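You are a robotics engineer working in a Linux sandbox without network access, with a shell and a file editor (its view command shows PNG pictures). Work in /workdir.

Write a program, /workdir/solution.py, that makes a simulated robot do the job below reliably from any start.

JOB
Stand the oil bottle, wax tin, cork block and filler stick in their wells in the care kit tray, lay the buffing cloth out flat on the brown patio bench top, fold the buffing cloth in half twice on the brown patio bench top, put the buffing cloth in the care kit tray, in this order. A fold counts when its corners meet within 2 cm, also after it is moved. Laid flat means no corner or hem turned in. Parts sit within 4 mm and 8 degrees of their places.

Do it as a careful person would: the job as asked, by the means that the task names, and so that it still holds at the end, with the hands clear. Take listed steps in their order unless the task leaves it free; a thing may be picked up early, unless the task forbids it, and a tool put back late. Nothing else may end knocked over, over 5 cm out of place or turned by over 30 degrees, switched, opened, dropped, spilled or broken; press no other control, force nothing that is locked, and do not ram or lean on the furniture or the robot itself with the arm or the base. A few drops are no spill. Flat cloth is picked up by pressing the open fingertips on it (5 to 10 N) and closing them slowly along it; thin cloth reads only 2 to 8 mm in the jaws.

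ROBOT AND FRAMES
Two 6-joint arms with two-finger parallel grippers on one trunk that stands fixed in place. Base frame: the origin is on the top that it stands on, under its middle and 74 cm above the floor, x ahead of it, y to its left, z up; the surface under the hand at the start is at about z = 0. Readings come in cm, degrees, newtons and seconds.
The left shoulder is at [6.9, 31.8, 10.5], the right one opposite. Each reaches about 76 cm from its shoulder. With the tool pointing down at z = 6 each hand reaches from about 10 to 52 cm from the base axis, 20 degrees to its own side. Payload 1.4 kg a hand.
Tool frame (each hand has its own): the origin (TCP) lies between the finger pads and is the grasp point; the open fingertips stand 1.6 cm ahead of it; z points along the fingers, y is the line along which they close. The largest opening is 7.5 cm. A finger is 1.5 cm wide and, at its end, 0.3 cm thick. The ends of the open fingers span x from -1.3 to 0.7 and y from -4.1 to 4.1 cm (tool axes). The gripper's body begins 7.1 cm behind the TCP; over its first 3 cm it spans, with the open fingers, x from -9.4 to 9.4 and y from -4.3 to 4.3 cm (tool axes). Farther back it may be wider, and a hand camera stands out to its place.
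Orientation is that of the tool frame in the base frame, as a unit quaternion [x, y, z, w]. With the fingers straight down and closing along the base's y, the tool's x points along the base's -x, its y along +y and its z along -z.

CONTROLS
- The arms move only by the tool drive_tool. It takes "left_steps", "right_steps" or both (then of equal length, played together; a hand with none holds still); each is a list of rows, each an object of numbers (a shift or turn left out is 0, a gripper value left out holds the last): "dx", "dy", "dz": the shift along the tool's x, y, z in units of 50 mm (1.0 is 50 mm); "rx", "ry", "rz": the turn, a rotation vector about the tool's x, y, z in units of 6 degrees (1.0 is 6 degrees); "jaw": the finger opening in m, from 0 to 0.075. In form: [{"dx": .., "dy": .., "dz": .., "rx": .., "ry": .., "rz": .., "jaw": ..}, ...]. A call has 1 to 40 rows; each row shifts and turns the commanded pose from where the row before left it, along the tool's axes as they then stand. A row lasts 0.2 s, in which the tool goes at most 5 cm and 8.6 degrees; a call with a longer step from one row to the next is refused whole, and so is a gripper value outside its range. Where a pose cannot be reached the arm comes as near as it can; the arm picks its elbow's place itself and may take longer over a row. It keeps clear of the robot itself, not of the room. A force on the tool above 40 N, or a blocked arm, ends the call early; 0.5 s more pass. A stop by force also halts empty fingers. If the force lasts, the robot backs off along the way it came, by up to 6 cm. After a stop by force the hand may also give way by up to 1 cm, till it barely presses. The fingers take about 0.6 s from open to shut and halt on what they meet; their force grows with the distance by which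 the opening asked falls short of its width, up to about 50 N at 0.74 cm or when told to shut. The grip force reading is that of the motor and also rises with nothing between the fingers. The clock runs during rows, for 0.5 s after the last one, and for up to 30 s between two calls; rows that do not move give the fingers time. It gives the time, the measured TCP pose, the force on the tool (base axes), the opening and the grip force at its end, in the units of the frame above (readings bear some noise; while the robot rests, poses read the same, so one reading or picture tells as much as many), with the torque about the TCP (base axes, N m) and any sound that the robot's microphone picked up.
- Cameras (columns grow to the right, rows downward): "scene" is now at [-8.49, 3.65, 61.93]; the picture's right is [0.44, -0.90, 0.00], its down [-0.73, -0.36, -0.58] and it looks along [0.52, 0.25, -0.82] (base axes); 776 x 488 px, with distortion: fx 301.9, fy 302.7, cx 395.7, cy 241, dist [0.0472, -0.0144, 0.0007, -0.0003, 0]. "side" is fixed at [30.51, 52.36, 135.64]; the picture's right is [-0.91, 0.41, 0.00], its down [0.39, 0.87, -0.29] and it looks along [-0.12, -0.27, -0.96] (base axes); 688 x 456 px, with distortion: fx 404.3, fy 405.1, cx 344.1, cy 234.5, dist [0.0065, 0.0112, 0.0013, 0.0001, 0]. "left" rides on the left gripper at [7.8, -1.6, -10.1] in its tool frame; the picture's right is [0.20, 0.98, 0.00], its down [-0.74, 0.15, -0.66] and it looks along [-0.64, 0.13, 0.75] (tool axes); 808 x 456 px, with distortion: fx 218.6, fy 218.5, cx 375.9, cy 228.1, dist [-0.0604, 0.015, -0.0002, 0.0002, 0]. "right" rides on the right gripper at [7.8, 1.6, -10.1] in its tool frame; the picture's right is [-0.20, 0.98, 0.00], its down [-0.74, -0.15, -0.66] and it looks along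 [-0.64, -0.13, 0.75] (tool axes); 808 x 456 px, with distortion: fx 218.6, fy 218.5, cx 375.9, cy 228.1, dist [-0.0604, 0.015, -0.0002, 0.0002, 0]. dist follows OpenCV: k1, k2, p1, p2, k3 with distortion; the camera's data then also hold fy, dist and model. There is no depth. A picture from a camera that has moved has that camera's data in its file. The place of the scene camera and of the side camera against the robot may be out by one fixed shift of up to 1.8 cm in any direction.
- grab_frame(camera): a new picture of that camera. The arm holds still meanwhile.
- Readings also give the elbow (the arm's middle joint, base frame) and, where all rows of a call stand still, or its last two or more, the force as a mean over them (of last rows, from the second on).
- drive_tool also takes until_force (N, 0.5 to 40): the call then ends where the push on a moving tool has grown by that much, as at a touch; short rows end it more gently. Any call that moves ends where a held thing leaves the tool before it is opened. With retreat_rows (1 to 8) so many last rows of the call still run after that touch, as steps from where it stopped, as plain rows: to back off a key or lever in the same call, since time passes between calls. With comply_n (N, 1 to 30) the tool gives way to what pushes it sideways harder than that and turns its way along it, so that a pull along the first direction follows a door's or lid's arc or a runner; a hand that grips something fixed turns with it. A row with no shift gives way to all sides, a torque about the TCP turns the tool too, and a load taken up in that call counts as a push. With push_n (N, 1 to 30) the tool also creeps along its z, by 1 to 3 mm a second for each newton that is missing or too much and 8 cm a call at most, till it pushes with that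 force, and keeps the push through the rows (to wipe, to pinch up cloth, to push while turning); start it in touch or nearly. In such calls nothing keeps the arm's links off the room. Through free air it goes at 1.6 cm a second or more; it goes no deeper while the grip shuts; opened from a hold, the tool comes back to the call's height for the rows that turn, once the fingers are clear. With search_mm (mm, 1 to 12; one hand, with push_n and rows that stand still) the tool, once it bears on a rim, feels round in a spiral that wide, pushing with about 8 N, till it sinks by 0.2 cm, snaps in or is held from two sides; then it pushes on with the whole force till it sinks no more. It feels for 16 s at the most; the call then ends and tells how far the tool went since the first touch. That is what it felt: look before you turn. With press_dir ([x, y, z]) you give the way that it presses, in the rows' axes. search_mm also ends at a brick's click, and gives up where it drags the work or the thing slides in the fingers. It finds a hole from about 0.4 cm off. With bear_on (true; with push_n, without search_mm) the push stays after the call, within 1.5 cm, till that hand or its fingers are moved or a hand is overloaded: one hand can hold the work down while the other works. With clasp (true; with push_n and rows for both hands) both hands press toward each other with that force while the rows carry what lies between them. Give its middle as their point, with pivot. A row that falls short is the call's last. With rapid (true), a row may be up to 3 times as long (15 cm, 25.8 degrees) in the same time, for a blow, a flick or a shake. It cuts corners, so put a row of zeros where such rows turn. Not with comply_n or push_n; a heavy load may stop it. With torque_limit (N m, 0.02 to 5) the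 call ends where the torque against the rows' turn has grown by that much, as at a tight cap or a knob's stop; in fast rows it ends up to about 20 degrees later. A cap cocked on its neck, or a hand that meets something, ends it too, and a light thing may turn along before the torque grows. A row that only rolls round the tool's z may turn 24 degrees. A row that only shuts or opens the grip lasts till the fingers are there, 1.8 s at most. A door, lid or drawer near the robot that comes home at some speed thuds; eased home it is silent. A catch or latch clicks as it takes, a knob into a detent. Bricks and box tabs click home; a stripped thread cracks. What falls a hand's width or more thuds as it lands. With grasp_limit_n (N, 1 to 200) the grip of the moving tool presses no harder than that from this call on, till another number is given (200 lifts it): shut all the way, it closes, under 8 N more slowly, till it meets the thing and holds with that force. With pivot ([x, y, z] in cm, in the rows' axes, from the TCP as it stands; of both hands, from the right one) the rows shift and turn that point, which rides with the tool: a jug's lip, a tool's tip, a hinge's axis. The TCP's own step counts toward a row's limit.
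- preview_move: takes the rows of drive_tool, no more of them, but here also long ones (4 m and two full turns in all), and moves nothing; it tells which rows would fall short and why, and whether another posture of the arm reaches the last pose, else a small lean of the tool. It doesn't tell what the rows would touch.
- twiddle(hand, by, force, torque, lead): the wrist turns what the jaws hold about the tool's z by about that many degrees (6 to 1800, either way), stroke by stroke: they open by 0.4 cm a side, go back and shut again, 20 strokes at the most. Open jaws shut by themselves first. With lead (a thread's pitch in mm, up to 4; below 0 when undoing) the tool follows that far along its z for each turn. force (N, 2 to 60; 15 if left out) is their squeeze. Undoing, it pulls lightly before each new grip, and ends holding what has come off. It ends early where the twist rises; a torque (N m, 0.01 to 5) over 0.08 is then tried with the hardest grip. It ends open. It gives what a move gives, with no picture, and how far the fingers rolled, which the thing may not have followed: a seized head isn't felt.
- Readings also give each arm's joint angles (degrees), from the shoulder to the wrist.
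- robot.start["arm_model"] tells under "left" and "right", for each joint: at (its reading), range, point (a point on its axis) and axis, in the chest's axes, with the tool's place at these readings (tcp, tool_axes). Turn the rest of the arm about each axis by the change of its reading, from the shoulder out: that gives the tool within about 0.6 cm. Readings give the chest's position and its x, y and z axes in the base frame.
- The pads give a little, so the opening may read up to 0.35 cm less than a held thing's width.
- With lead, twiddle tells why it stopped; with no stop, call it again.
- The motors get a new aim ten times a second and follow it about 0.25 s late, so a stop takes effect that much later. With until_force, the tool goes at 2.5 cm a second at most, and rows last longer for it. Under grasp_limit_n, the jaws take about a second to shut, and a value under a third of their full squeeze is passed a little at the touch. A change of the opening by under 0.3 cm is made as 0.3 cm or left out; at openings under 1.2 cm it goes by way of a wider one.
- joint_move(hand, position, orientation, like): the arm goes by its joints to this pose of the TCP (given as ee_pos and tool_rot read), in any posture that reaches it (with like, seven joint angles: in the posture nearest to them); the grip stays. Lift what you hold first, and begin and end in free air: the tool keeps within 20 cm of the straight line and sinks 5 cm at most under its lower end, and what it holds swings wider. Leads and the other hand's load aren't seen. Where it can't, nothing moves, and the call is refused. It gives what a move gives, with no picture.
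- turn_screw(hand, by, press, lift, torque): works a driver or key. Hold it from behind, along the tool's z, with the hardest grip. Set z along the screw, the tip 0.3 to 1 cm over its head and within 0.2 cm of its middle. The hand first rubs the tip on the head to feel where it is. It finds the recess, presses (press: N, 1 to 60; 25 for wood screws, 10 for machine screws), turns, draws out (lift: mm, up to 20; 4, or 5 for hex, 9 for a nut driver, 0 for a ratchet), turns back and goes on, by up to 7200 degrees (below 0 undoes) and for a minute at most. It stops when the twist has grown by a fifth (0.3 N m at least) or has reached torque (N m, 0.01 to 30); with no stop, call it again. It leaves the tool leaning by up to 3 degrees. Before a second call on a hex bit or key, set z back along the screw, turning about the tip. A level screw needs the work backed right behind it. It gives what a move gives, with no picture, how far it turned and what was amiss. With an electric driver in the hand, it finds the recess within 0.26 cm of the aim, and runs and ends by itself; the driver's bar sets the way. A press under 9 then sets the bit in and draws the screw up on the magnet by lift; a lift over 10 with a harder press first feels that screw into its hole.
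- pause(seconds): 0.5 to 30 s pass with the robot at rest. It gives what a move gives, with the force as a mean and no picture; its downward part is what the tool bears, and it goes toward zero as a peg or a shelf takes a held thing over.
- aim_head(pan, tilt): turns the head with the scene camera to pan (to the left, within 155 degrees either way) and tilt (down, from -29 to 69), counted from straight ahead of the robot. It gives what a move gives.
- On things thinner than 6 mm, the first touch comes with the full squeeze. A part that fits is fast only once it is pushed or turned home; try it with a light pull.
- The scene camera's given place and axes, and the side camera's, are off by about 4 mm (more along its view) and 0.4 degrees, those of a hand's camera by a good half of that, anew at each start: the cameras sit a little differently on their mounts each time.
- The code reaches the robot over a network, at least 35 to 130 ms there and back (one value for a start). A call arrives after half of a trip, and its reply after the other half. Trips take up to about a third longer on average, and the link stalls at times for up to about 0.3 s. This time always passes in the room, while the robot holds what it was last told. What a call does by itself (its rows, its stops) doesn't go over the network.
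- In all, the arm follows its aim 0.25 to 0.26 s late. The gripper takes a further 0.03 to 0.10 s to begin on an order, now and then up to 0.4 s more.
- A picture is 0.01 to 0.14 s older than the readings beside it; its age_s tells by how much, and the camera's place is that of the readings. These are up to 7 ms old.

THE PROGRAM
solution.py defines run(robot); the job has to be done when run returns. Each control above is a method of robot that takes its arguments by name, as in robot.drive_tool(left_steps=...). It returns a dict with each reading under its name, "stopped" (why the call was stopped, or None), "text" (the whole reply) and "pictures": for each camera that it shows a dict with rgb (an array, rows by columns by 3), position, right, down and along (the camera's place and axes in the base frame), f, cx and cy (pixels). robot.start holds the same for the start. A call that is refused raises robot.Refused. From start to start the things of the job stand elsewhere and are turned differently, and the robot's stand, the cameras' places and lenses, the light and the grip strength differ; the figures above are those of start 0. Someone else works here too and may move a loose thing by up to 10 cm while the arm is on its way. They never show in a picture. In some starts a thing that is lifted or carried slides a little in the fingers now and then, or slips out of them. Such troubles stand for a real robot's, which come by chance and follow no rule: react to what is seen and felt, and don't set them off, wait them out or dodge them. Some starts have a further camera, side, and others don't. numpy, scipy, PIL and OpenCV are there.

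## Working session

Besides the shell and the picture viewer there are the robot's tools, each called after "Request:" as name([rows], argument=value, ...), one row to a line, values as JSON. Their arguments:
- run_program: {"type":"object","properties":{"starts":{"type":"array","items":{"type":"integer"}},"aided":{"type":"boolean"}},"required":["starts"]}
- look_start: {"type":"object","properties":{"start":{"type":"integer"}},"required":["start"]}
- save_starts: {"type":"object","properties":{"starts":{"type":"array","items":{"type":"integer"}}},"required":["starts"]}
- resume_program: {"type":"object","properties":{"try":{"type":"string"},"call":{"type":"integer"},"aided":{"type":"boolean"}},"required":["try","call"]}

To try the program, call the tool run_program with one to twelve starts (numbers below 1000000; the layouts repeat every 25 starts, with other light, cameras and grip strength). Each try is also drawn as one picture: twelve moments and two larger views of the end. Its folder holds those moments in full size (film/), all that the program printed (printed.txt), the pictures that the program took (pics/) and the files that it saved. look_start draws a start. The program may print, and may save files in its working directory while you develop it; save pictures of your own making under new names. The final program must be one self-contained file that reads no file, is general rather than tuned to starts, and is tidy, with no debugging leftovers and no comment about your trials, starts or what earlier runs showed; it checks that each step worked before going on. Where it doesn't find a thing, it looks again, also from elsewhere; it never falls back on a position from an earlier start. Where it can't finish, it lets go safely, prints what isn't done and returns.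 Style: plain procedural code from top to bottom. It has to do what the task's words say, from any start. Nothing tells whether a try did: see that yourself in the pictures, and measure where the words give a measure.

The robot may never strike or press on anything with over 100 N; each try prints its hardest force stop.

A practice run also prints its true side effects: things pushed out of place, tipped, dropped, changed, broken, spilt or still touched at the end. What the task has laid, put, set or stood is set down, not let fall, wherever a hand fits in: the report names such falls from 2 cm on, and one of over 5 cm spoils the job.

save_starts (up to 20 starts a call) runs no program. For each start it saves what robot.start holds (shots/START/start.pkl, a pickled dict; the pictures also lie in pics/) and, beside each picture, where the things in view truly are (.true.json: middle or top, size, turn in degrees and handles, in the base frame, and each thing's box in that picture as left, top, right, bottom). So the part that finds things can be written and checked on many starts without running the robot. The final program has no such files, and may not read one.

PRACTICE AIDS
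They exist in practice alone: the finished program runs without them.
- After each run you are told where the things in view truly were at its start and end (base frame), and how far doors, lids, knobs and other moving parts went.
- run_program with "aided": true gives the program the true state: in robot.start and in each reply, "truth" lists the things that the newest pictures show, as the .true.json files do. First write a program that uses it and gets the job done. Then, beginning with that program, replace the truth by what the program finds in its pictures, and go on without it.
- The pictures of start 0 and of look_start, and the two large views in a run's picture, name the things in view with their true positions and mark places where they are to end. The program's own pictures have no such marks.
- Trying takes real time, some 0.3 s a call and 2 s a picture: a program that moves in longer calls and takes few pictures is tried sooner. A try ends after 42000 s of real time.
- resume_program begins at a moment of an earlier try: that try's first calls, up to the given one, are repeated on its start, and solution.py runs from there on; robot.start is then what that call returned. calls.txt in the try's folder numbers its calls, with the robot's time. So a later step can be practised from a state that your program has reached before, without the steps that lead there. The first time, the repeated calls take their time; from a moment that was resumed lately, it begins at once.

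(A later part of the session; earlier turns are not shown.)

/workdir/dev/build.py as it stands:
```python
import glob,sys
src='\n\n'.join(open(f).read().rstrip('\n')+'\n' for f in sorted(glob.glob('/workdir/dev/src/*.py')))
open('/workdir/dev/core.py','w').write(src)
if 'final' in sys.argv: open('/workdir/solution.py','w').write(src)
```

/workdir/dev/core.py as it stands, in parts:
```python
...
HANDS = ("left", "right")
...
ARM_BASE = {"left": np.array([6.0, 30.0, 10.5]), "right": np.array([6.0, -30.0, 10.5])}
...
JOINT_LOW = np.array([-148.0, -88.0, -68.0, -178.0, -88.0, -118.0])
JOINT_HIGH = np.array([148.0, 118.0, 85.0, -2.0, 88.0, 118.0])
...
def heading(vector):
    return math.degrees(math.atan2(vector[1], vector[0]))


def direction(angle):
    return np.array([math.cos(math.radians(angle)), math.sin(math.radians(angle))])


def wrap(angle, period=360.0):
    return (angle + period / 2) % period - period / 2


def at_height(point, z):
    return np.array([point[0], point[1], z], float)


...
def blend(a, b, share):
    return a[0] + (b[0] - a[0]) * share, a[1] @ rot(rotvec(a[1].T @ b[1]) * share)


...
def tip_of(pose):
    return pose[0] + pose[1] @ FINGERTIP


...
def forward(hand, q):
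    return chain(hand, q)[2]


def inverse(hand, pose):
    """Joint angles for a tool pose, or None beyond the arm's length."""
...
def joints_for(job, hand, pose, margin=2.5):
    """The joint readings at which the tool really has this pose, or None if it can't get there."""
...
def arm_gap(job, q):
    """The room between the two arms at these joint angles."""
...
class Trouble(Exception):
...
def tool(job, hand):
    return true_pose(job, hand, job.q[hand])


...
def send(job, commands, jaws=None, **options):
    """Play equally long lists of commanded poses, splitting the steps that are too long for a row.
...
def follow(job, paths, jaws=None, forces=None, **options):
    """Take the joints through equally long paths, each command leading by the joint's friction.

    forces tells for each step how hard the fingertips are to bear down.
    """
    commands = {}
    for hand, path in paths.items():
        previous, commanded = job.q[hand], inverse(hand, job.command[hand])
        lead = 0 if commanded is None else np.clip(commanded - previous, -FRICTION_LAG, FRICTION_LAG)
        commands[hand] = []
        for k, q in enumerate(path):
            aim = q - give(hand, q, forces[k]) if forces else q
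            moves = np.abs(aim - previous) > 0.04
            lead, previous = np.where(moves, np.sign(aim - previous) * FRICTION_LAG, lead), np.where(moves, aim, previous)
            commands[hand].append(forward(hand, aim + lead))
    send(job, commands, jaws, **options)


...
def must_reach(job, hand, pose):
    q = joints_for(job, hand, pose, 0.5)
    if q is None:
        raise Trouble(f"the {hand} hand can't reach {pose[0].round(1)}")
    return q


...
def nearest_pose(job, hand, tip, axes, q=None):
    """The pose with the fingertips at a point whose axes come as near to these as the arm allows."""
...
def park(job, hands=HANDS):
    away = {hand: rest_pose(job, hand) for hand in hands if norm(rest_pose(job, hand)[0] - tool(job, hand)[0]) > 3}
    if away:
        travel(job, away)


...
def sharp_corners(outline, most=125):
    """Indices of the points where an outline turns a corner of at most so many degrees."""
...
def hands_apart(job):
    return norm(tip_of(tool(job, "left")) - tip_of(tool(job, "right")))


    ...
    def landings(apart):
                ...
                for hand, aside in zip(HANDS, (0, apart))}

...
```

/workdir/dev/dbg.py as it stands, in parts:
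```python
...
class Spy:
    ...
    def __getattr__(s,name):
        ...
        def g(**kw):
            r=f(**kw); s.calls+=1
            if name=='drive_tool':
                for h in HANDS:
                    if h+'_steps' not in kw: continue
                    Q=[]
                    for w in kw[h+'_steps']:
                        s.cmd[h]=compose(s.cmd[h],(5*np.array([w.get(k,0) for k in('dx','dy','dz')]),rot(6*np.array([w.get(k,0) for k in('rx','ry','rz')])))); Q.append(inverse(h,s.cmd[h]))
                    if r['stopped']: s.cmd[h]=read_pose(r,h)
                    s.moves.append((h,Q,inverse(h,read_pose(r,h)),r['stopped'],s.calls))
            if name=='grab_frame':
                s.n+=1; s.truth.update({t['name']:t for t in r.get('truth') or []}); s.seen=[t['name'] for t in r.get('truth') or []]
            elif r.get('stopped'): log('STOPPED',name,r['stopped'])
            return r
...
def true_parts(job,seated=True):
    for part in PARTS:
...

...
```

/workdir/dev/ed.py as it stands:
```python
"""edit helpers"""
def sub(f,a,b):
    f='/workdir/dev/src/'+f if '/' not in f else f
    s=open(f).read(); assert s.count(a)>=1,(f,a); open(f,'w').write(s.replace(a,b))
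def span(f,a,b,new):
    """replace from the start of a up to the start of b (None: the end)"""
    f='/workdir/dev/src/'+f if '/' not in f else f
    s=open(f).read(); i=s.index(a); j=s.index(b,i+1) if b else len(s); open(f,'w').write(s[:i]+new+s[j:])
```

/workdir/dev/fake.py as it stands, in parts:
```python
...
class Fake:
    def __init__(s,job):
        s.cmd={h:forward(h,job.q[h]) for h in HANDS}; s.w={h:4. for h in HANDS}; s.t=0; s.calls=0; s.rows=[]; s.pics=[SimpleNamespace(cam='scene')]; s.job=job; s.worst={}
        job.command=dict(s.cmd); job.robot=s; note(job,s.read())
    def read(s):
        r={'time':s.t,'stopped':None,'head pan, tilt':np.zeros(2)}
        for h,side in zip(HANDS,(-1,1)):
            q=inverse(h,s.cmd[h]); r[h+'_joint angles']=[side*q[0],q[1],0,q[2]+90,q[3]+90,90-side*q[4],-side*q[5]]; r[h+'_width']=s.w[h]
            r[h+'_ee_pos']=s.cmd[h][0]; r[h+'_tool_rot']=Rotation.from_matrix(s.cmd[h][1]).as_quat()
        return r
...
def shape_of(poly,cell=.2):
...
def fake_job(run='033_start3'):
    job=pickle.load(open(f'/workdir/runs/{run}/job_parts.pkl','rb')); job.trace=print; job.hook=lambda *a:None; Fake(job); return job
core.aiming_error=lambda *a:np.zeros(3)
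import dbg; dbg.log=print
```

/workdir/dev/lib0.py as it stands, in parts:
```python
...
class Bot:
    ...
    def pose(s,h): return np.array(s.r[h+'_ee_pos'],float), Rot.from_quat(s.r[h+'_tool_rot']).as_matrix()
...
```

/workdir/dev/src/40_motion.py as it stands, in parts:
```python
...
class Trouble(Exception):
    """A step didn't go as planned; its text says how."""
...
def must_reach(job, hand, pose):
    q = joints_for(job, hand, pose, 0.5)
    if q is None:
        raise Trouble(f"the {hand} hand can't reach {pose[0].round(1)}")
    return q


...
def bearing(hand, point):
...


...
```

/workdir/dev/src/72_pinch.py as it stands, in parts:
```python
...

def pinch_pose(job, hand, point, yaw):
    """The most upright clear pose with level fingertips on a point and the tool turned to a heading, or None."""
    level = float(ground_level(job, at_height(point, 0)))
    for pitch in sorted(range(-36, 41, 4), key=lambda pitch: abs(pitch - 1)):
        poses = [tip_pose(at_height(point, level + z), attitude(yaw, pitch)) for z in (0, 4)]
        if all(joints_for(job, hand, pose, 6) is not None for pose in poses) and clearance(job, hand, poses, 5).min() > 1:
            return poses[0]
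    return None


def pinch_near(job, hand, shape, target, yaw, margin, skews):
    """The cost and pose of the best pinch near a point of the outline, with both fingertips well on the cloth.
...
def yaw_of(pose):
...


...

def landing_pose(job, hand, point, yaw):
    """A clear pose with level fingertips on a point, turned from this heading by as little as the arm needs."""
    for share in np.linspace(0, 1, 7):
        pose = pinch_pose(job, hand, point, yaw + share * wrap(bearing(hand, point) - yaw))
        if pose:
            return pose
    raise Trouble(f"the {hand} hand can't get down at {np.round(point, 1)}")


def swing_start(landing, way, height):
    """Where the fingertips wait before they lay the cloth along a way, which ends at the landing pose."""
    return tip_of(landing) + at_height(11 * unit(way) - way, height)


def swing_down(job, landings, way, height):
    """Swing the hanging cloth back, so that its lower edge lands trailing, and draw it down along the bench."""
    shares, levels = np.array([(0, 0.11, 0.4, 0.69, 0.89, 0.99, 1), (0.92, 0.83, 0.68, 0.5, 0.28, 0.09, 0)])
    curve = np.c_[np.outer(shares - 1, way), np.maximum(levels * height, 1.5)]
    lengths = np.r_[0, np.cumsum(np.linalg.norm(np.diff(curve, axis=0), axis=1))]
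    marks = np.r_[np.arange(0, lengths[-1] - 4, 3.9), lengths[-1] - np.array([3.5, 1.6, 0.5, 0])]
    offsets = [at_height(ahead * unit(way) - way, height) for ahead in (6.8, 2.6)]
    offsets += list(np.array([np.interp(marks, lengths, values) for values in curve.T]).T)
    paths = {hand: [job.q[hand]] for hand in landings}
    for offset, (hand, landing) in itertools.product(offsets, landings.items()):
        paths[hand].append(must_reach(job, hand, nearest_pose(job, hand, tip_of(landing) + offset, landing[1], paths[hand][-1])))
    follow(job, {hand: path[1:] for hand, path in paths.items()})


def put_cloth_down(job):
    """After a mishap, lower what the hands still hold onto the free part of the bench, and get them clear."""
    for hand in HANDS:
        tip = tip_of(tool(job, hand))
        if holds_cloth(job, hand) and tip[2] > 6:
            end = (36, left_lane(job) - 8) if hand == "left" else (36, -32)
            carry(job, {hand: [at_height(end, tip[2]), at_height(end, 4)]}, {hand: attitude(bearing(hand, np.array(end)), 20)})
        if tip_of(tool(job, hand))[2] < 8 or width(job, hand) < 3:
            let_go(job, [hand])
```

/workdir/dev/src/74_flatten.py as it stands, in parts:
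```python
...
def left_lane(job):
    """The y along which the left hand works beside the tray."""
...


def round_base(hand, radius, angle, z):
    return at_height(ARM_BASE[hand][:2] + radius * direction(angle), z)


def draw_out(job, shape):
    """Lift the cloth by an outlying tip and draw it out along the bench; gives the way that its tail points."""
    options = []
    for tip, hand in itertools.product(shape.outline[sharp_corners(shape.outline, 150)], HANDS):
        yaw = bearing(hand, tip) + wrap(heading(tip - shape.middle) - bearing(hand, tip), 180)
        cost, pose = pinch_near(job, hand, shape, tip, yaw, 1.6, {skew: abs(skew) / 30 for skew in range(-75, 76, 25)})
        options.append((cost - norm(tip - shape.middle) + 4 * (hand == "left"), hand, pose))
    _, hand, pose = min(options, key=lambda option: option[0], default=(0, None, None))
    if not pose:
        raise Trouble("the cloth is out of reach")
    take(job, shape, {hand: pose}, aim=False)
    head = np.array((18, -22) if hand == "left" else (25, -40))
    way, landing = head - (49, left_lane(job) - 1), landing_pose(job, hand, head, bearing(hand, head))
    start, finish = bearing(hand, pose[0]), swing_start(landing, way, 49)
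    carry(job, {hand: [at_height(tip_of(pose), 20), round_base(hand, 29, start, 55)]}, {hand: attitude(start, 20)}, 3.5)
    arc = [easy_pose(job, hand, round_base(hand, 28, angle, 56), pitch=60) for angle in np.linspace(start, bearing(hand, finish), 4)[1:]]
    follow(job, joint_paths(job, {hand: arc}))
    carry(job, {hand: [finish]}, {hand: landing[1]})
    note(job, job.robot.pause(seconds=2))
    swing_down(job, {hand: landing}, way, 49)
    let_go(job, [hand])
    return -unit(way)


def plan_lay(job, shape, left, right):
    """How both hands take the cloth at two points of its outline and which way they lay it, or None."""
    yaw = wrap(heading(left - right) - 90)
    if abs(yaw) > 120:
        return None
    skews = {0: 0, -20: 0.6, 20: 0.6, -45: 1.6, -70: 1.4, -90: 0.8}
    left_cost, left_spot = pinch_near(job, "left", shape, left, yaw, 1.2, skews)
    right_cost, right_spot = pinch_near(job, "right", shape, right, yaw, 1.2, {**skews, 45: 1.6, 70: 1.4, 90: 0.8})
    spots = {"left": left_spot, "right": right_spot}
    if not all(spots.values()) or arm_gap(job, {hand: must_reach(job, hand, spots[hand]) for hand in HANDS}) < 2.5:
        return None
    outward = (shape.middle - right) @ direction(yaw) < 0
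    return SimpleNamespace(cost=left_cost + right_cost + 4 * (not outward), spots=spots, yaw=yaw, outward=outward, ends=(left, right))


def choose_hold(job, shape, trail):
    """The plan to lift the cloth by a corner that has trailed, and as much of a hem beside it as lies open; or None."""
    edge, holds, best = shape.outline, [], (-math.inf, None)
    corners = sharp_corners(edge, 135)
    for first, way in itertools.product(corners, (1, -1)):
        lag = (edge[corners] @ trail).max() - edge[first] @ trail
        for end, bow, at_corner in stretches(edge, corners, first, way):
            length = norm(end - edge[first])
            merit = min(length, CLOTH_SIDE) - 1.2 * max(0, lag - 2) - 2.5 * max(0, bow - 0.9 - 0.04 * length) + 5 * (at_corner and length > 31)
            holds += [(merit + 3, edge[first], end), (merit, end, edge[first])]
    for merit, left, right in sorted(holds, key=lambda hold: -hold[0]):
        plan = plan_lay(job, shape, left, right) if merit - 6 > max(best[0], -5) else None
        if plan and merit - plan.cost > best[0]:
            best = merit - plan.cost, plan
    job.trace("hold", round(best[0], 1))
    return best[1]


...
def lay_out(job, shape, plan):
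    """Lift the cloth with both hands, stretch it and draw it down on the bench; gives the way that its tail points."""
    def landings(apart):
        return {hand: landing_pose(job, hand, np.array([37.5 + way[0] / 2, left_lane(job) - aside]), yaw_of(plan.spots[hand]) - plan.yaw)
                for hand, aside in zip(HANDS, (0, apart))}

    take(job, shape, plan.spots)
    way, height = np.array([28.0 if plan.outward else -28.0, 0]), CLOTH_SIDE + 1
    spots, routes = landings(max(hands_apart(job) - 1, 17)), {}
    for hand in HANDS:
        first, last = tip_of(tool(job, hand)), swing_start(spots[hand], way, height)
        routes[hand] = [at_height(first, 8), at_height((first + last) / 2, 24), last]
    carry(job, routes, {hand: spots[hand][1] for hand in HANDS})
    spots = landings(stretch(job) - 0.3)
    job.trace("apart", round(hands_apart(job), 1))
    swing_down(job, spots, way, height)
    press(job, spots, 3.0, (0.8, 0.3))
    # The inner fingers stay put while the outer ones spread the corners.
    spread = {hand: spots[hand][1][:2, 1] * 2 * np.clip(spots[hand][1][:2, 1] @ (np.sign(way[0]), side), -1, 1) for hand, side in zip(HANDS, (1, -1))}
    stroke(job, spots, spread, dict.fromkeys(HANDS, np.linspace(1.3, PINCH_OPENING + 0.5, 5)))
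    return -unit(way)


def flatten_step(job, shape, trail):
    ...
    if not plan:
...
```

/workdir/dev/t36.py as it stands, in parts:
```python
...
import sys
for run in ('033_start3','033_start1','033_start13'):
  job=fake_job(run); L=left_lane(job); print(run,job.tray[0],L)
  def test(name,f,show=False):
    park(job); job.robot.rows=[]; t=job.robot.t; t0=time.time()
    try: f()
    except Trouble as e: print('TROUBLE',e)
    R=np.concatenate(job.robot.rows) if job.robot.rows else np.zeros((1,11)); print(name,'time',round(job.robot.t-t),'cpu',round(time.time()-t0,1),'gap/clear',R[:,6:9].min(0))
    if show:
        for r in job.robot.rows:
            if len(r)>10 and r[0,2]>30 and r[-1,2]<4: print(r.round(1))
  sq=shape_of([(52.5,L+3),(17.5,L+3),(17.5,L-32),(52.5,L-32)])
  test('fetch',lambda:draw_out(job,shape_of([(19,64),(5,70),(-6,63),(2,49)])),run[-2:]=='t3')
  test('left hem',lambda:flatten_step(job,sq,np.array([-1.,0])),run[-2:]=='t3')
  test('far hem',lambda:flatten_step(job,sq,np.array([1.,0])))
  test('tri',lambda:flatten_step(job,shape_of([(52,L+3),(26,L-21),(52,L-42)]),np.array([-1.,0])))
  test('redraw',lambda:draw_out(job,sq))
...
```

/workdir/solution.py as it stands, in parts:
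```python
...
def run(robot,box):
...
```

```bash
cd /workdir/dev && python3 - <<'E'
from ed import *
span('72_pinch.py','    paths = {hand: [job.q[hand]] for hand in landings}','def put_cloth_down','''    commands = {}
    for hand, landing in landings.items():
        start, q, commands[hand] = tool(job, hand), job.q[hand], []
        for offset, share in zip(offsets, np.clip((np.arange(len(offsets)) - 2) / (len(offsets) - 5), 0, 1)):
            q = must_reach(job, hand, nearest_pose(job, hand, tip_of(landing) + offset, blend(start, landing, share)[1], q))
            commands[hand].append(forward(hand, q))
    send(job, commands)


''')
sub('/workdir/dev/fake.py',"core.aiming_error=","core.stretch=lambda job:hands_apart(job)\ncore.aiming_error=")
sub('/workdir/dev/t36.py',"R[:,6:9].min(0))","R[:,6:9].min(0)); [print('    tight',R[R[:,k].argmin()].round(1)) for k in (6,7,8) if R[:,k].min()<1.5]")
sub('/workdir/dev/t36.py',"    park(job); job","    print(job.q); park(job); job")
E
python3 build.py; python3 t36.py 2>&1 | grep -v "^  pinch\|^  press"
```

```text
033_start3 [32.57 22.01  0.  ] -3.0
{'left': array([ 53.8,  -8.4,  -2.4, -19.9,   1.9,  -7.3]), 'right': array([-70.5,  -6.3,  -4.4, -18.6,   2.2,  -1.2])}
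fetch time 27 cpu 0.3 gap/clear [ 7.15  3.05 15.28]
[[ 43.7  -7.9  48.3  16.2 -58.4  22.3  35.2  25.   15.3  88.6  29.4]
 [ 47.3  -5.8  48.3  16.2 -58.4  22.3  38.9  27.5  15.3  90.5  29.4]
 [ 49.6  -4.4  44.4  16.2 -58.4  22.3  40.5  24.1  15.3  86.5  29.4]
 [ 47.3  -5.7  41.5  16.2 -58.4  22.3  37.5  22.7  15.3  82.3  29.4]
 [ 44.8  -7.1  38.9  16.2 -58.4  22.3  34.3  21.8  15.3  78.   29.4]
 [ 42.1  -8.7  36.6  16.2 -58.4  22.3  30.9  21.4  15.3  73.7  29.4]
 [ 39.3 -10.3  34.4  16.2 -58.4  22.3  27.5  21.6  15.3  69.4  29.4]
 [ 36.6 -11.8  32.   16.2 -58.4  22.3  24.2  19.8  15.3  65.1  29.4]
 [ 34.  -13.3  29.5  16.2 -58.4  22.3  21.   18.   15.3  60.8  29.4]
 [ 31.5 -14.7  27.   16.2 -58.4  22.3  17.9  15.9  15.3  56.6  29.4]
 [ 28.9 -16.2  24.4  16.2 -58.4  22.3  14.8  14.1  15.3  52.3  29.4]
 [ 26.8 -17.3  21.4  16.2 -58.4  22.3  12.7  13.1  15.3  48.   29.4]
 [ 25.  -18.4  18.1  16.2 -58.4  22.3  11.1  12.5  15.3  43.8  29.4]
 [ 23.1 -19.4  14.8  16.2 -58.4  22.3   9.9  11.2  15.3  39.5  29.4]
 [ 21.5 -20.3  11.4  16.2 -58.4  22.3   9.    9.3  15.3  35.3  29.4]
 [ 20.2 -20.9   7.8  16.2 -58.4  22.3   8.8   6.4  15.3  31.1  29.4]
 [ 19.  -21.6   4.1  16.2 -58.4  22.3   9.2   4.5  15.3  27.   29.4]
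 [ 18.7 -21.7   2.2  16.2 -58.4  22.3   8.8   4.4  15.3  22.9  29.4]
 [ 18.6 -21.7   1.2  16.2 -58.4  22.3   9.3   4.3  15.3  22.9  29.4]
 [ 18.5 -21.8   0.7  16.2 -58.4  22.3   9.5   4.3  15.3  22.9  29.4]]
{'left': array([-76.85,  60.76, -64.35, -18.23,   1.64,  -8.  ]), 'right': array([-70.5,  -6.3,  -4.4, -18.6,   2.2,  -1.2])}
hold 34.9
lay [[17.0, 0.0], [53.0, 0.0]] 90 True
apart 28.4
left hem time 25 cpu 0.4 gap/clear [2.84 0.37 0.63]
    tight [ 52.4  -1.3  -0.9  50.8 -33.6  -0.2  20.5   0.4   4.2  25.3   6.6]
    tight [19.3 -2.1 -1.5 47.9 -3.8 -3.2  4.9  2.9  0.6  3.1 18.9]
[[ 30.   -2.7  37.1  29.6 -31.1  36.8  20.1  14.   19.3  59.   51.3]
 [ 25.8  -2.7  37.   25.4 -31.1  36.7  19.9  10.1  17.8  59.   54.6]
 [ 23.3  -2.7  34.1  22.8 -31.   33.8  19.9   7.7  15.3  59.   52.6]
 [ 26.   -2.7  31.3  25.5 -31.1  31.   20.   10.3  13.8  56.5  47.7]
 [ 29.2  -2.8  29.1  28.7 -31.1  28.8  19.9  13.4  13.   54.   44.2]
 [ 32.5  -2.8  27.   32.  -31.2  26.7  19.8  16.7  13.4  51.5  40.7]
 [ 35.7  -2.9  24.8  35.2 -31.2  24.5  19.5  19.9  14.5  49.   37.1]
 [ 38.8  -3.   22.4  38.3 -31.3  22.1  19.2  16.6  16.2  46.5  33.6]
 [ 41.9  -3.   20.   41.4 -31.3  19.7  18.9  13.3  18.2  44.   30.1]
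 [ 44.4  -3.1  17.1  43.9 -31.4  16.8  18.6  10.1  20.   41.6  26.5]
 [ 46.7  -3.1  13.9  46.2 -31.4  13.6  18.3   7.1  17.5  39.1  23. ]
 [ 48.8  -3.2  10.7  48.4 -31.5  10.4  17.9   4.6  14.4  36.6  19.5]
 [ 50.4  -3.2   7.1  49.9 -31.5   6.8  17.6   3.2  11.   34.1  15.9]
 [ 50.7  -3.3   6.2  50.3 -31.5   5.9  17.2   3.   10.3  31.6  12.4]
 [ 51.4  -3.3   4.5  51.  -31.5   4.2  16.8   2.5   8.6  29.1   8.9]
 [ 51.6  -3.3   3.4  51.2 -31.5   3.1  16.8   2.5   7.5  29.1   8.9]
 [ 51.7  -3.3   2.9  51.3 -31.5   2.6  16.9   2.4   7.   29.1   8.9]]
{'left': array([-33.16,  64.1 , -75.47, -17.39,  -8.55, -26.78]), 'right': array([ -5.93,  48.4 , -45.17,  -9.47,   3.53,   3.99])}
Traceback (most recent call last):
  File "/workdir/dev/t36.py", line 16, in <module>
    test('far hem',lambda:flatten_step(job,sq,np.array([1.,0])))
    ~~~~^^^^^^^^^^^^^^^^^^^^^^^^^^^^^^^^^^^^^^^^^^^^^^^^^^^^^^^^
  File "/workdir/dev/t36.py", line 6, in test
    print(job.q); park(job); job.robot.rows=[]; t=job.robot.t; t0=time.time()
                  ~~~~^^^^^
  File "/workdir/dev/core.py", line 785, in park
    travel(job, away)
    ~~~~~~^^^^^^^^^^^
  File "/workdir/dev/core.py", line 704, in travel
    paths = joint_paths(job, {hand: [raised(job, hand, pose, height * share) for pose, share in (
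  File "/workdir/dev/core.py", line 673, in joint_paths
    stops = {hand: np.array([job.q[hand], *(must_reach(job, hand, pose) for pose in route)]) for hand, route in routes.items()}
                            ^^^^^^^^^^^^^^^^^^^^^^^^^^^^^^^^^^^^^^^^^^^^^^^^^^^^^^^^^^^^^^^
  File "/workdir/dev/core.py", line 673, in <genexpr>
    stops = {hand: np.array([job.q[hand], *(must_reach(job, hand, pose) for pose in route)]) for hand, route in routes.items()}
                                            ~~~~~~~~~~^^^^^^^^^^^^^^^^^
  File "/workdir/dev/core.py", line 657, in must_reach
    raise Trouble(f"the {hand} hand can't reach {pose[0].round(1)}")
core.Trouble: the left hand can't reach [52.2 -0.7  9.3]
```

```bash
cd /workdir/dev && python3 - <<'E'
from ed import *
sub('40_motion.py','''    q = joints_for(job, hand, pose, 0.5)
    if q is None:
        raise Trouble(f"the {hand} hand can't reach {pose[0].round(1)}")
    return q
''','''    q = joints_for(job, hand, pose, -8)
    if q is None:
        raise Trouble(f"the {hand} hand can't reach {pose[0].round(1)}")
    return np.clip(q, JOINT_LOW, JOINT_HIGH)
''')
sub('72_pinch.py','def pinch_pose(job, hand, point, yaw):','def pinch_pose(job, hand, point, yaw, room=1.2):')
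sub('72_pinch.py','poses, 5).min() > 1:','poses, 5).min() > room:')
sub('72_pinch.py','yaw + share * wrap(bearing(hand, point) - yaw))','yaw + share * wrap(bearing(hand, point) - yaw), 2.4)')
sub('/workdir/dev/t36.py',"print(job.q); ","")
sub('/workdir/dev/t36.py',",run[-2:]=='t3')",")")
E
python3 build.py; python3 t36.py 2>&1 | grep -v "^  pinch\|^  press"
```

```text
033_start3 [32.57 22.01  0.  ] -3.0
fetch time 27 cpu 0.3 gap/clear [ 7.15  3.05 15.28]
hold 34.9
lay [[17.0, 0.0], [53.0, 0.0]] 90 True
apart 28.4
left hem time 25 cpu 0.4 gap/clear [2.84 1.2  0.63]
    tight [ 52.2  -1.1  -0.9  50.8 -33.6  -0.2  20.6   1.2   4.2  25.    6.6]
    tight [19.3 -2.1 -1.5 47.9 -3.8 -3.2  4.9  2.9  0.6  3.1 18.9]
Traceback (most recent call last):
  File "/workdir/dev/t36.py", line 16, in <module>
    test('far hem',lambda:flatten_step(job,sq,np.array([1.,0])))
    ~~~~^^^^^^^^^^^^^^^^^^^^^^^^^^^^^^^^^^^^^^^^^^^^^^^^^^^^^^^^
  File "/workdir/dev/t36.py", line 6, in test
    park(job); job.robot.rows=[]; t=job.robot.t; t0=time.time()
    ~~~~^^^^^
  File "/workdir/dev/core.py", line 785, in park
    travel(job, away)
    ~~~~~~^^^^^^^^^^^
  File "/workdir/dev/core.py", line 713, in travel
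    follow(job, paths, jaws)
    ~~~~~~^^^^^^^^^^^^^^^^^^
  File "/workdir/dev/core.py", line 637, in follow
    send(job, commands, jaws, **options)
    ~~~~^^^^^^^^^^^^^^^^^^^^^^^^^^^^^^^^
  File "/workdir/dev/core.py", line 613, in send
    drive(job, {hand: rows[hand][first:first + 40] for hand in rows}, **options)
    ~~~~~^^^^^^^^^^^^^^^^^^^^^^^^^^^^^^^^^^^^^^^^^^^^^^^^^^^^^^^^^^^^^^^^^^^^^^^
  File "/workdir/dev/core.py", line 591, in drive
    note(job, job.robot.drive_tool(**{hand + "_steps": steps for hand, steps in rows.items()}, **options))
              ~~~~~~~~~~~~~~~~~~~~^^^^^^^^^^^^^^^^^^^^^^^^^^^^^^^^^^^^^^^^^^^^^^^^^^^^^^^^^^^^^^^^^^^^^^^
  File "/workdir/dev/fake.py", line 21, in drive_tool
    q={h:inverse(h,s.cmd[h]) for h in HANDS}; P={h:true_pose(s.job,h,q[h]) for h in HANDS}
                                                   ~~~~~~~~~^^^^^^^^^^^^^^
  File "/workdir/dev/core.py", line 205, in true_pose
    position, axes = forward(hand, q + errors[:6])
                                   ~~^~~~~~~~~~~~
TypeError: unsupported operand type(s) for +: 'NoneType' and 'float'
```

```bash
cd /workdir/dev && python3 - <<'E'
from ed import *
f='/workdir/dev/fake.py'
sub(f,"s.w={h:4.","s.q={h:job.q[h].copy() for h in HANDS}; s.w={h:4.")
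sub(f,"q=inverse(h,s.cmd[h]); r[h+'_joint","q=s.q[h]; r[h+'_joint")
sub(f,"            q={h:inverse(h,s.cmd[h]) for h in HANDS}; P=","""            for h in HANDS:
                c=inverse(h,s.cmd[h])
                if c is None: print('BEYOND',h,s.cmd[h][0])
                else: s.q[h]=c-np.clip(c-s.q[h],-FRICTION_LAG,FRICTION_LAG)
            q=s.q; P=""")
sub(f,"r[h+'_ee_pos']=s.cmd[h][0]; r[h+'_tool_rot']=Rotation.from_matrix(s.cmd[h][1])","r[h+'_ee_pos']=forward(h,q)[0]; r[h+'_tool_rot']=Rotation.from_matrix(forward(h,q)[1])")
E
python3 t36.py 2>&1 | grep -v "^  pinch\|^  press"
```

```text
033_start3 [32.57 22.01  0.  ] -3.0
fetch time 27 cpu 0.3 gap/clear [ 6.03  3.24 15.28]
hold 34.9
lay [[17.0, 0.0], [53.0, 0.0]] 90 True
apart 28.4
left hem time 25 cpu 0.4 gap/clear [2.88 1.14 0.92]
    tight [ 52.   -1.   -1.6  51.1 -33.1  -0.8  20.    1.1   3.7  24.7   6.7]
    tight [18.7 -2.6 -1.4 48.1 -2.5 -2.8  4.5  3.1  0.9  2.2 20.5]
hold 35.4
lay [[53.0, 0.0], [53.0, -35.0]] 0 True
apart 29.0
far hem time 24 cpu 0.4 gap/clear [15.8  -0.22  2.48]
    tight [ 49.1  -2.   -3.7  50.5 -31.9  -2.1  16.6  -0.2   2.5  25.6   5. ]
hold 27.4
lay [[26.0, -24.0], [52.0, -45.0]] 51 False
apart 28.4
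tri time 26 cpu 0.4 gap/clear [ 4.05 -0.87  2.37]
    tight [ 28.1 -20.2  -4.3  48.7 -41.   -2.1   9.5  -0.9   2.4  28.1   4.5]
redraw time 27 cpu 0.3 gap/clear [36.98 15.79  1.51]
fold1 time 20 cpu 0.3 gap/clear [8.81 2.52 3.41]
fold2 time 27 cpu 0.2 gap/clear [38.73 15.79  3.62]
stow time 25 cpu 0.3 gap/clear [10.76 15.79  3.38]
033_start1 [32.64 16.73  0.  ] -3.0
fetch time 27 cpu 0.3 gap/clear [ 7.29  3.29 15.44]
hold 34.9
lay [[17.0, 0.0], [53.0, 0.0]] 90 True
TROUBLE the left hand can't get down at [51.5 -3. ]
left hem time 11 cpu 0.2 gap/clear [2.72 3.19 0.81]
    tight [18.9 -2.7 -1.4 47.8 -2.5 -2.9  4.   3.2  0.8  2.  20.7]
hold 35.4
lay [[53.0, 0.0], [53.0, -35.0]] 0 True
apart 28.7
far hem time 24 cpu 0.4 gap/clear [15.65 -0.17  2.6 ]
    tight [ 49.3  -2.1  -3.7  50.8 -31.7  -2.   16.5  -0.2   2.6  26.    1.5]
hold 27.6
lay [[26.0, -24.0], [52.0, -45.0]] 51 False
apart 27.7
tri time 26 cpu 0.4 gap/clear [ 4.18 -0.29  2.4 ]
    tight [ 28.3 -20.6  -3.9  48.7 -40.7  -2.1   8.2  -0.3   2.4  25.2   3.3]
redraw time 27 cpu 0.3 gap/clear [36.4  15.79  2.56]
fold1 time 20 cpu 0.3 gap/clear [9.43 2.64 3.35]
fold2 time 27 cpu 0.2 gap/clear [39.41 15.79  3.62]
stow time 23 cpu 0.2 gap/clear [10.23 15.79  3.41]
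033_start13 [32.72 16.93  0.  ] -3.0
fetch time 27 cpu 0.3 gap/clear [ 5.78  3.18 15.76]
hold 34.9
lay [[17.0, 0.0], [53.0, 0.0]] 90 True
TROUBLE the left hand can't get down at [51.5 -3. ]
left hem time 11 cpu 0.2 gap/clear [3.82 3.1  0.95]
    tight [18.7 -2.2 -1.4 48.  -2.5 -2.8  5.4  3.1  0.9  2.9 20.5]
hold 35.6
lay [[53.0, 0.0], [53.0, -35.0]] 0 True
apart 29.1
far hem time 24 cpu 0.4 gap/clear [16.85  0.18  2.61]
    tight [ 49.2  -1.8  -3.5  50.7 -31.9  -2.   17.5   0.2   2.6  22.1   1.4]
hold 27.6
lay [[26.0, -24.0], [52.0, -45.0]] 51 False
apart 28.3
tri time 26 cpu 0.4 gap/clear [ 3.75 -0.42  2.45]
    tight [ 28.2 -20.1  -4.   48.8 -40.9  -2.1   8.5  -0.4   2.4  24.6   2.9]
redraw time 27 cpu 0.3 gap/clear [36.96 15.74  2.5 ]
fold1 time 20 cpu 0.3 gap/clear [9.92 2.61 3.42]
fold2 time 27 cpu 0.2 gap/clear [37.79 15.74  3.6 ]
stow time 24 cpu 0.2 gap/clear [10.56 15.74  3.47]
```

```bash
cd /workdir/dev && python3 - <<'E'
from ed import *
span('72_pinch.py','def landing_pose','def swing_start','''def landing_pose(job, hand, point, yaw):
    """A clear pose with level fingertips on a point, turned from this heading by as little as the arm needs."""
    for turn in sorted(range(-112, 113, 8), key=abs):
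        pose = pinch_pose(job, hand, point, yaw + turn, 2.0)
        if pose:
            return pose
    raise Trouble(f"the {hand} hand can't get down at {np.round(point, 1)}")


''')
sub('74_flatten.py','def round_base','''def hem_place(job, hand, outward, apart):
    """Where a hand ends up that lays the cloth outward, as far as the left arm reaches, or inward."""
    lane = left_lane(job)
    far = ARM_BASE["left"][0] + math.sqrt(56.5 ** 2 - min(45.0, ARM_BASE["left"][1] - lane) ** 2)
    return np.array([far - 30 * (not outward), lane - apart * (hand == "right")])


def round_base''')
span('74_flatten.py','def plan_lay','def choose_hold','''def skew_costs(job, hand, outward):
    """The drawback of each turn of the jaws against the hem: askew they hold badly, and one that the arm
    can't keep till the end twists the corner."""
    skews = np.arange(-105, 106, 15)
    kept = np.array([skew for skew in skews if pinch_pose(job, hand, hem_place(job, hand, outward, 31), skew, 2.0)] + [360])
    return {skew: 1.2 * abs(math.sin(math.radians(2 * skew))) + abs(skew) / 150 + np.abs(kept - skew).min() / 14 for skew in skews}


def plan_lay(job, shape, ends, skews):
    """How the left and the right hand take the cloth at two points of its outline and which way they lay it, or None."""
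    yaw = wrap(heading(ends[0] - ends[1]) - 90)
    outward = (shape.middle - ends[0]) @ direction(yaw) < 0
    if abs(yaw) > 120:
        return None
    costs, poses = zip(*(pinch_near(job, hand, shape, end, yaw, 1.2, skews[hand, outward]) for hand, end in zip(HANDS, ends)))
    if not all(poses) or arm_gap(job, {hand: must_reach(job, hand, pose) for hand, pose in zip(HANDS, poses)}) < 2.5:
        return None
    return SimpleNamespace(cost=sum(costs) + (not outward), spots=dict(zip(HANDS, poses)), yaw=yaw, outward=outward, ends=ends)


''')
sub('74_flatten.py','''    corners = sharp_corners(edge, 135)
''','''    corners = sharp_corners(edge, 135)
    skews = {key: skew_costs(job, *key) for key in itertools.product(HANDS, (True, False))}
''')
sub('74_flatten.py','''            holds += [(merit + 3, edge[first], end), (merit, end, edge[first])]
    for merit, left, right in sorted(holds, key=lambda hold: -hold[0]):
        plan = plan_lay(job, shape, left, right) if''','''            holds += [(merit + 4 * (length < 31), (edge[first], end)), (merit, (end, edge[first]))]
    for merit, ends in sorted(holds, key=lambda hold: -hold[0]):
        plan = plan_lay(job, shape, ends, skews) if''')
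sub('74_flatten.py','''        return {hand: landing_pose(job, hand, np.array([37.5 + way[0] / 2, left_lane(job) - aside]), yaw_of(plan.spots[hand]) - plan.yaw)
                for hand, aside in zip(HANDS, (0, apart))}''','''        return {hand: landing_pose(job, hand, hem_place(job, hand, plan.outward, apart), yaw_of(plan.spots[hand]) - plan.yaw) for hand in HANDS}''')
sub('74_flatten.py','job.trace("apart", round(hands_apart(job), 1))','job.trace("apart", round(hands_apart(job), 1), [(round(wrap(yaw_of(plan.spots[h]) - plan.yaw)), round(yaw_of(spots[h]))) for h in HANDS])')
sub('74_flatten.py','head - (49, left_lane(job) - 1)','head - hem_place(job, "left", True, 0) + (2, 1)')
f='/workdir/dev/t36.py'
sub(f,"for run in ('033_start3','033_start1','033_start13'):\n  job=fake_job(run);","for run in ((32.5,22),(32.5,17),(32.5,12),(27.5,12)):\n  job=fake_job(); job.tray=(at_height(run,0),np.eye(3)); true_parts(job); X=hem_place(job,'left',True,0)[0]+1.1;")
sub(f,"[(52.5,L+3),(17.5,L+3),(17.5,L-32),(52.5,L-32)]","[(X,L+3),(X-35,L+3),(X-35,L-32),(X,L-32)]")
sub(f,"  test('far hem',lambda:flatten_step(job,sq,","  test('far hem',lambda:flatten_step(job,shape_of([(X+2.8,L+3),(X-32.2,L+3),(X-32.2,L-32),(X+2.8,L-32)]),")
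sub(f,"[(52,L+3),(26,L-21),(52,L-42)]","[(X,L+3),(X-26,L-21),(X,L-42)]")
sub(f,"R=np.concatenate(job.robot.rows) if job.robot.rows else np.zeros((1,11));","R=np.concatenate(job.robot.rows) if job.robot.rows else np.ones((1,11)); R=R[(R[:,2]>-.1)&(R[:,5]>-.1)];")
E
python3 build.py; python3 t36.py 2>&1 | grep -v "^  pinch\|^  press"
```

```text
(32.5, 22) [32.5 22.   0. ] -3.0
fetch time 27 cpu 0.3 gap/clear [ 5.86  3.83 15.28]
hold 32.0
lay [[18.0, 0.0], [18.0, -35.0]] 0 False
apart 28.4 [(0, 0), (0, 0)]
left hem time 23 cpu 0.6 gap/clear [14.9   4.52  1.86]
hold 31.9
lay [[56.0, 0.0], [56.0, -35.0]] 0 True
apart 29.2 [(0, 0), (0, 0)]
far hem time 24 cpu 0.6 gap/clear [15.84  1.82  4.54]
hold 30.2
lay [[53.0, 0.0], [27.0, -24.0]] -47 False
apart 26.9 [(0, 0), (0, 0)]
tri time 24 cpu 0.4 gap/clear [13.38  2.76  1.8 ]
redraw time 27 cpu 0.3 gap/clear [37.5  15.79  1.96]
fold1 time 20 cpu 0.3 gap/clear [8.8  4.37 4.89]
fold2 time 27 cpu 0.2 gap/clear [38.73 15.79  4.89]
stow time 25 cpu 0.2 gap/clear [10.73 15.79  3.38]
(32.5, 17) [32.5 17.   0. ] -3.0
fetch time 27 cpu 0.3 gap/clear [ 5.86  3.83 15.28]
hold 32.0
lay [[18.0, 0.0], [18.0, -35.0]] 0 False
apart 28.4 [(0, 0), (0, 0)]
left hem time 23 cpu 0.6 gap/clear [14.9   1.68  1.86]
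hold 31.9
lay [[56.0, 0.0], [56.0, -35.0]] 0 True
apart 29.2 [(0, 0), (0, 0)]
far hem time 24 cpu 0.6 gap/clear [15.97  1.19  4.54]
    tight [ 50.9  -0.5   0.   51.5 -33.9   0.7  20.4   1.2   5.3  29.2   6.7]
hold 29.5
lay [[53.0, 0.0], [27.0, -24.0]] -47 False
apart 26.9 [(15, 15), (0, 0)]
tri time 24 cpu 0.5 gap/clear [13.89  0.89  1.8 ]
    tight [ 21.4  -0.8  -0.   22.1 -31.7   0.3  18.8   0.9   2.3   1.1   3.6]
redraw time 27 cpu 0.3 gap/clear [37.5  15.79  1.96]
fold1 time 20 cpu 0.3 gap/clear [8.8  3.5  4.89]
fold2 time 27 cpu 0.2 gap/clear [38.73 15.79  4.89]
stow time 23 cpu 0.2 gap/clear [11.43 15.79  3.98]
(32.5, 12) [32.5 12.   0. ] -6.800000000000001
fetch time 28 cpu 0.3 gap/clear [ 6.05  4.11 15.28]
hold 31.6
lay [[15.0, -4.0], [15.0, -39.0]] 0 False
apart 28.7 [(0, 0), (0, 0)]
left hem time 24 cpu 0.8 gap/clear [14.9   0.45  1.56]
    tight [ 18.9  -4.5  -0.1  19.6 -37.3   0.1  19.6   0.4   3.2   1.   18.3]
hold 25.5
lay [[53.0, -4.0], [18.0, -4.0]] -90 False
apart 30.3 [(90, 42), (-90, -90)]
far hem time 30 cpu 1.2 gap/clear [ 0.2   0.92 -0.29]
    tight [ 28.8  -7.4  18.5  28.8 -36.6  18.7   0.2  12.    2.3  31.6  81. ]
    tight [ 17.4  -5.2  -0.1  16.7 -36.9   0.4  13.7   0.9   3.2  20.1   0.7]
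    tight [ 27.3  -7.4  16.8  26.9 -37.2  15.7   9.8  11.   -0.3  29.8  55.9]
hold 28.6
lay [[50.0, -4.0], [24.0, -28.0]] -47 False
apart 27.1 [(30, 30), (0, 0)]
tri time 24 cpu 0.5 gap/clear [11.9   0.52  1.42]
    tight [ 17.7  -4.8  -0.1  19.6 -35.7   0.1  16.3   0.5   3.1  19.9  18.3]
    tight [ 20.6  -6.7   6.9  20.4 -33.7   6.4  14.7   6.1   1.4  23.9   8.3]
redraw time 27 cpu 0.3 gap/clear [37.86 15.79  2.44]
fold1 time 20 cpu 0.3 gap/clear [9.11 3.06 4.89]
fold2 time 26 cpu 0.2 gap/clear [38.73 15.79  4.89]
stow time 23 cpu 0.2 gap/clear [12.34 15.79  4.49]
(27.5, 12) [27.5 12.   0. ] -6.800000000000001
fetch time 28 cpu 0.3 gap/clear [ 6.05  4.11 15.28]
hold 31.6
lay [[15.0, -4.0], [15.0, -39.0]] 0 False
apart 28.7 [(0, 0), (0, 0)]
left hem time 24 cpu 0.8 gap/clear [14.9   0.45  1.56]
    tight [ 18.9  -4.5  -0.1  19.6 -37.3   0.1  19.6   0.4   3.2   1.   18.3]
hold 30.6
lay [[53.0, -4.0], [18.0, -4.0]] -90 False
apart 29.2 [(0, 0), (-90, -90)]
far hem time 30 cpu 0.8 gap/clear [ 7.01 -0.58 -0.26]
    tight [47.8 -3.1  3.2 18.1 -8.1  4.3 13.9 -0.6  1.5 25.1 11.9]
    tight [ 27.3  -6.8  16.9  27.3 -36.1  17.   14.5  10.6  -0.3  23.5  61.9]
hold 28.6
lay [[50.0, -4.0], [24.0, -28.0]] -47 False
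apart 27.1 [(30, 30), (0, 0)]
tri time 24 cpu 0.6 gap/clear [11.89  0.52  1.42]
    tight [ 17.7  -4.8  -0.1  19.6 -35.7   0.1  16.2   0.5   3.1  19.9  18.3]
    tight [ 20.6  -6.7   6.9  20.4 -33.7   6.4  14.7   6.1   1.4  23.9   8.3]
redraw time 27 cpu 0.3 gap/clear [37.86 15.79  2.44]
fold1 time 20 cpu 0.3 gap/clear [9.11 3.02 4.89]
fold2 time 26 cpu 0.2 gap/clear [38.73 15.79  4.89]
stow time 23 cpu 0.2 gap/clear [ 8.97 15.79  4.6 ]
```

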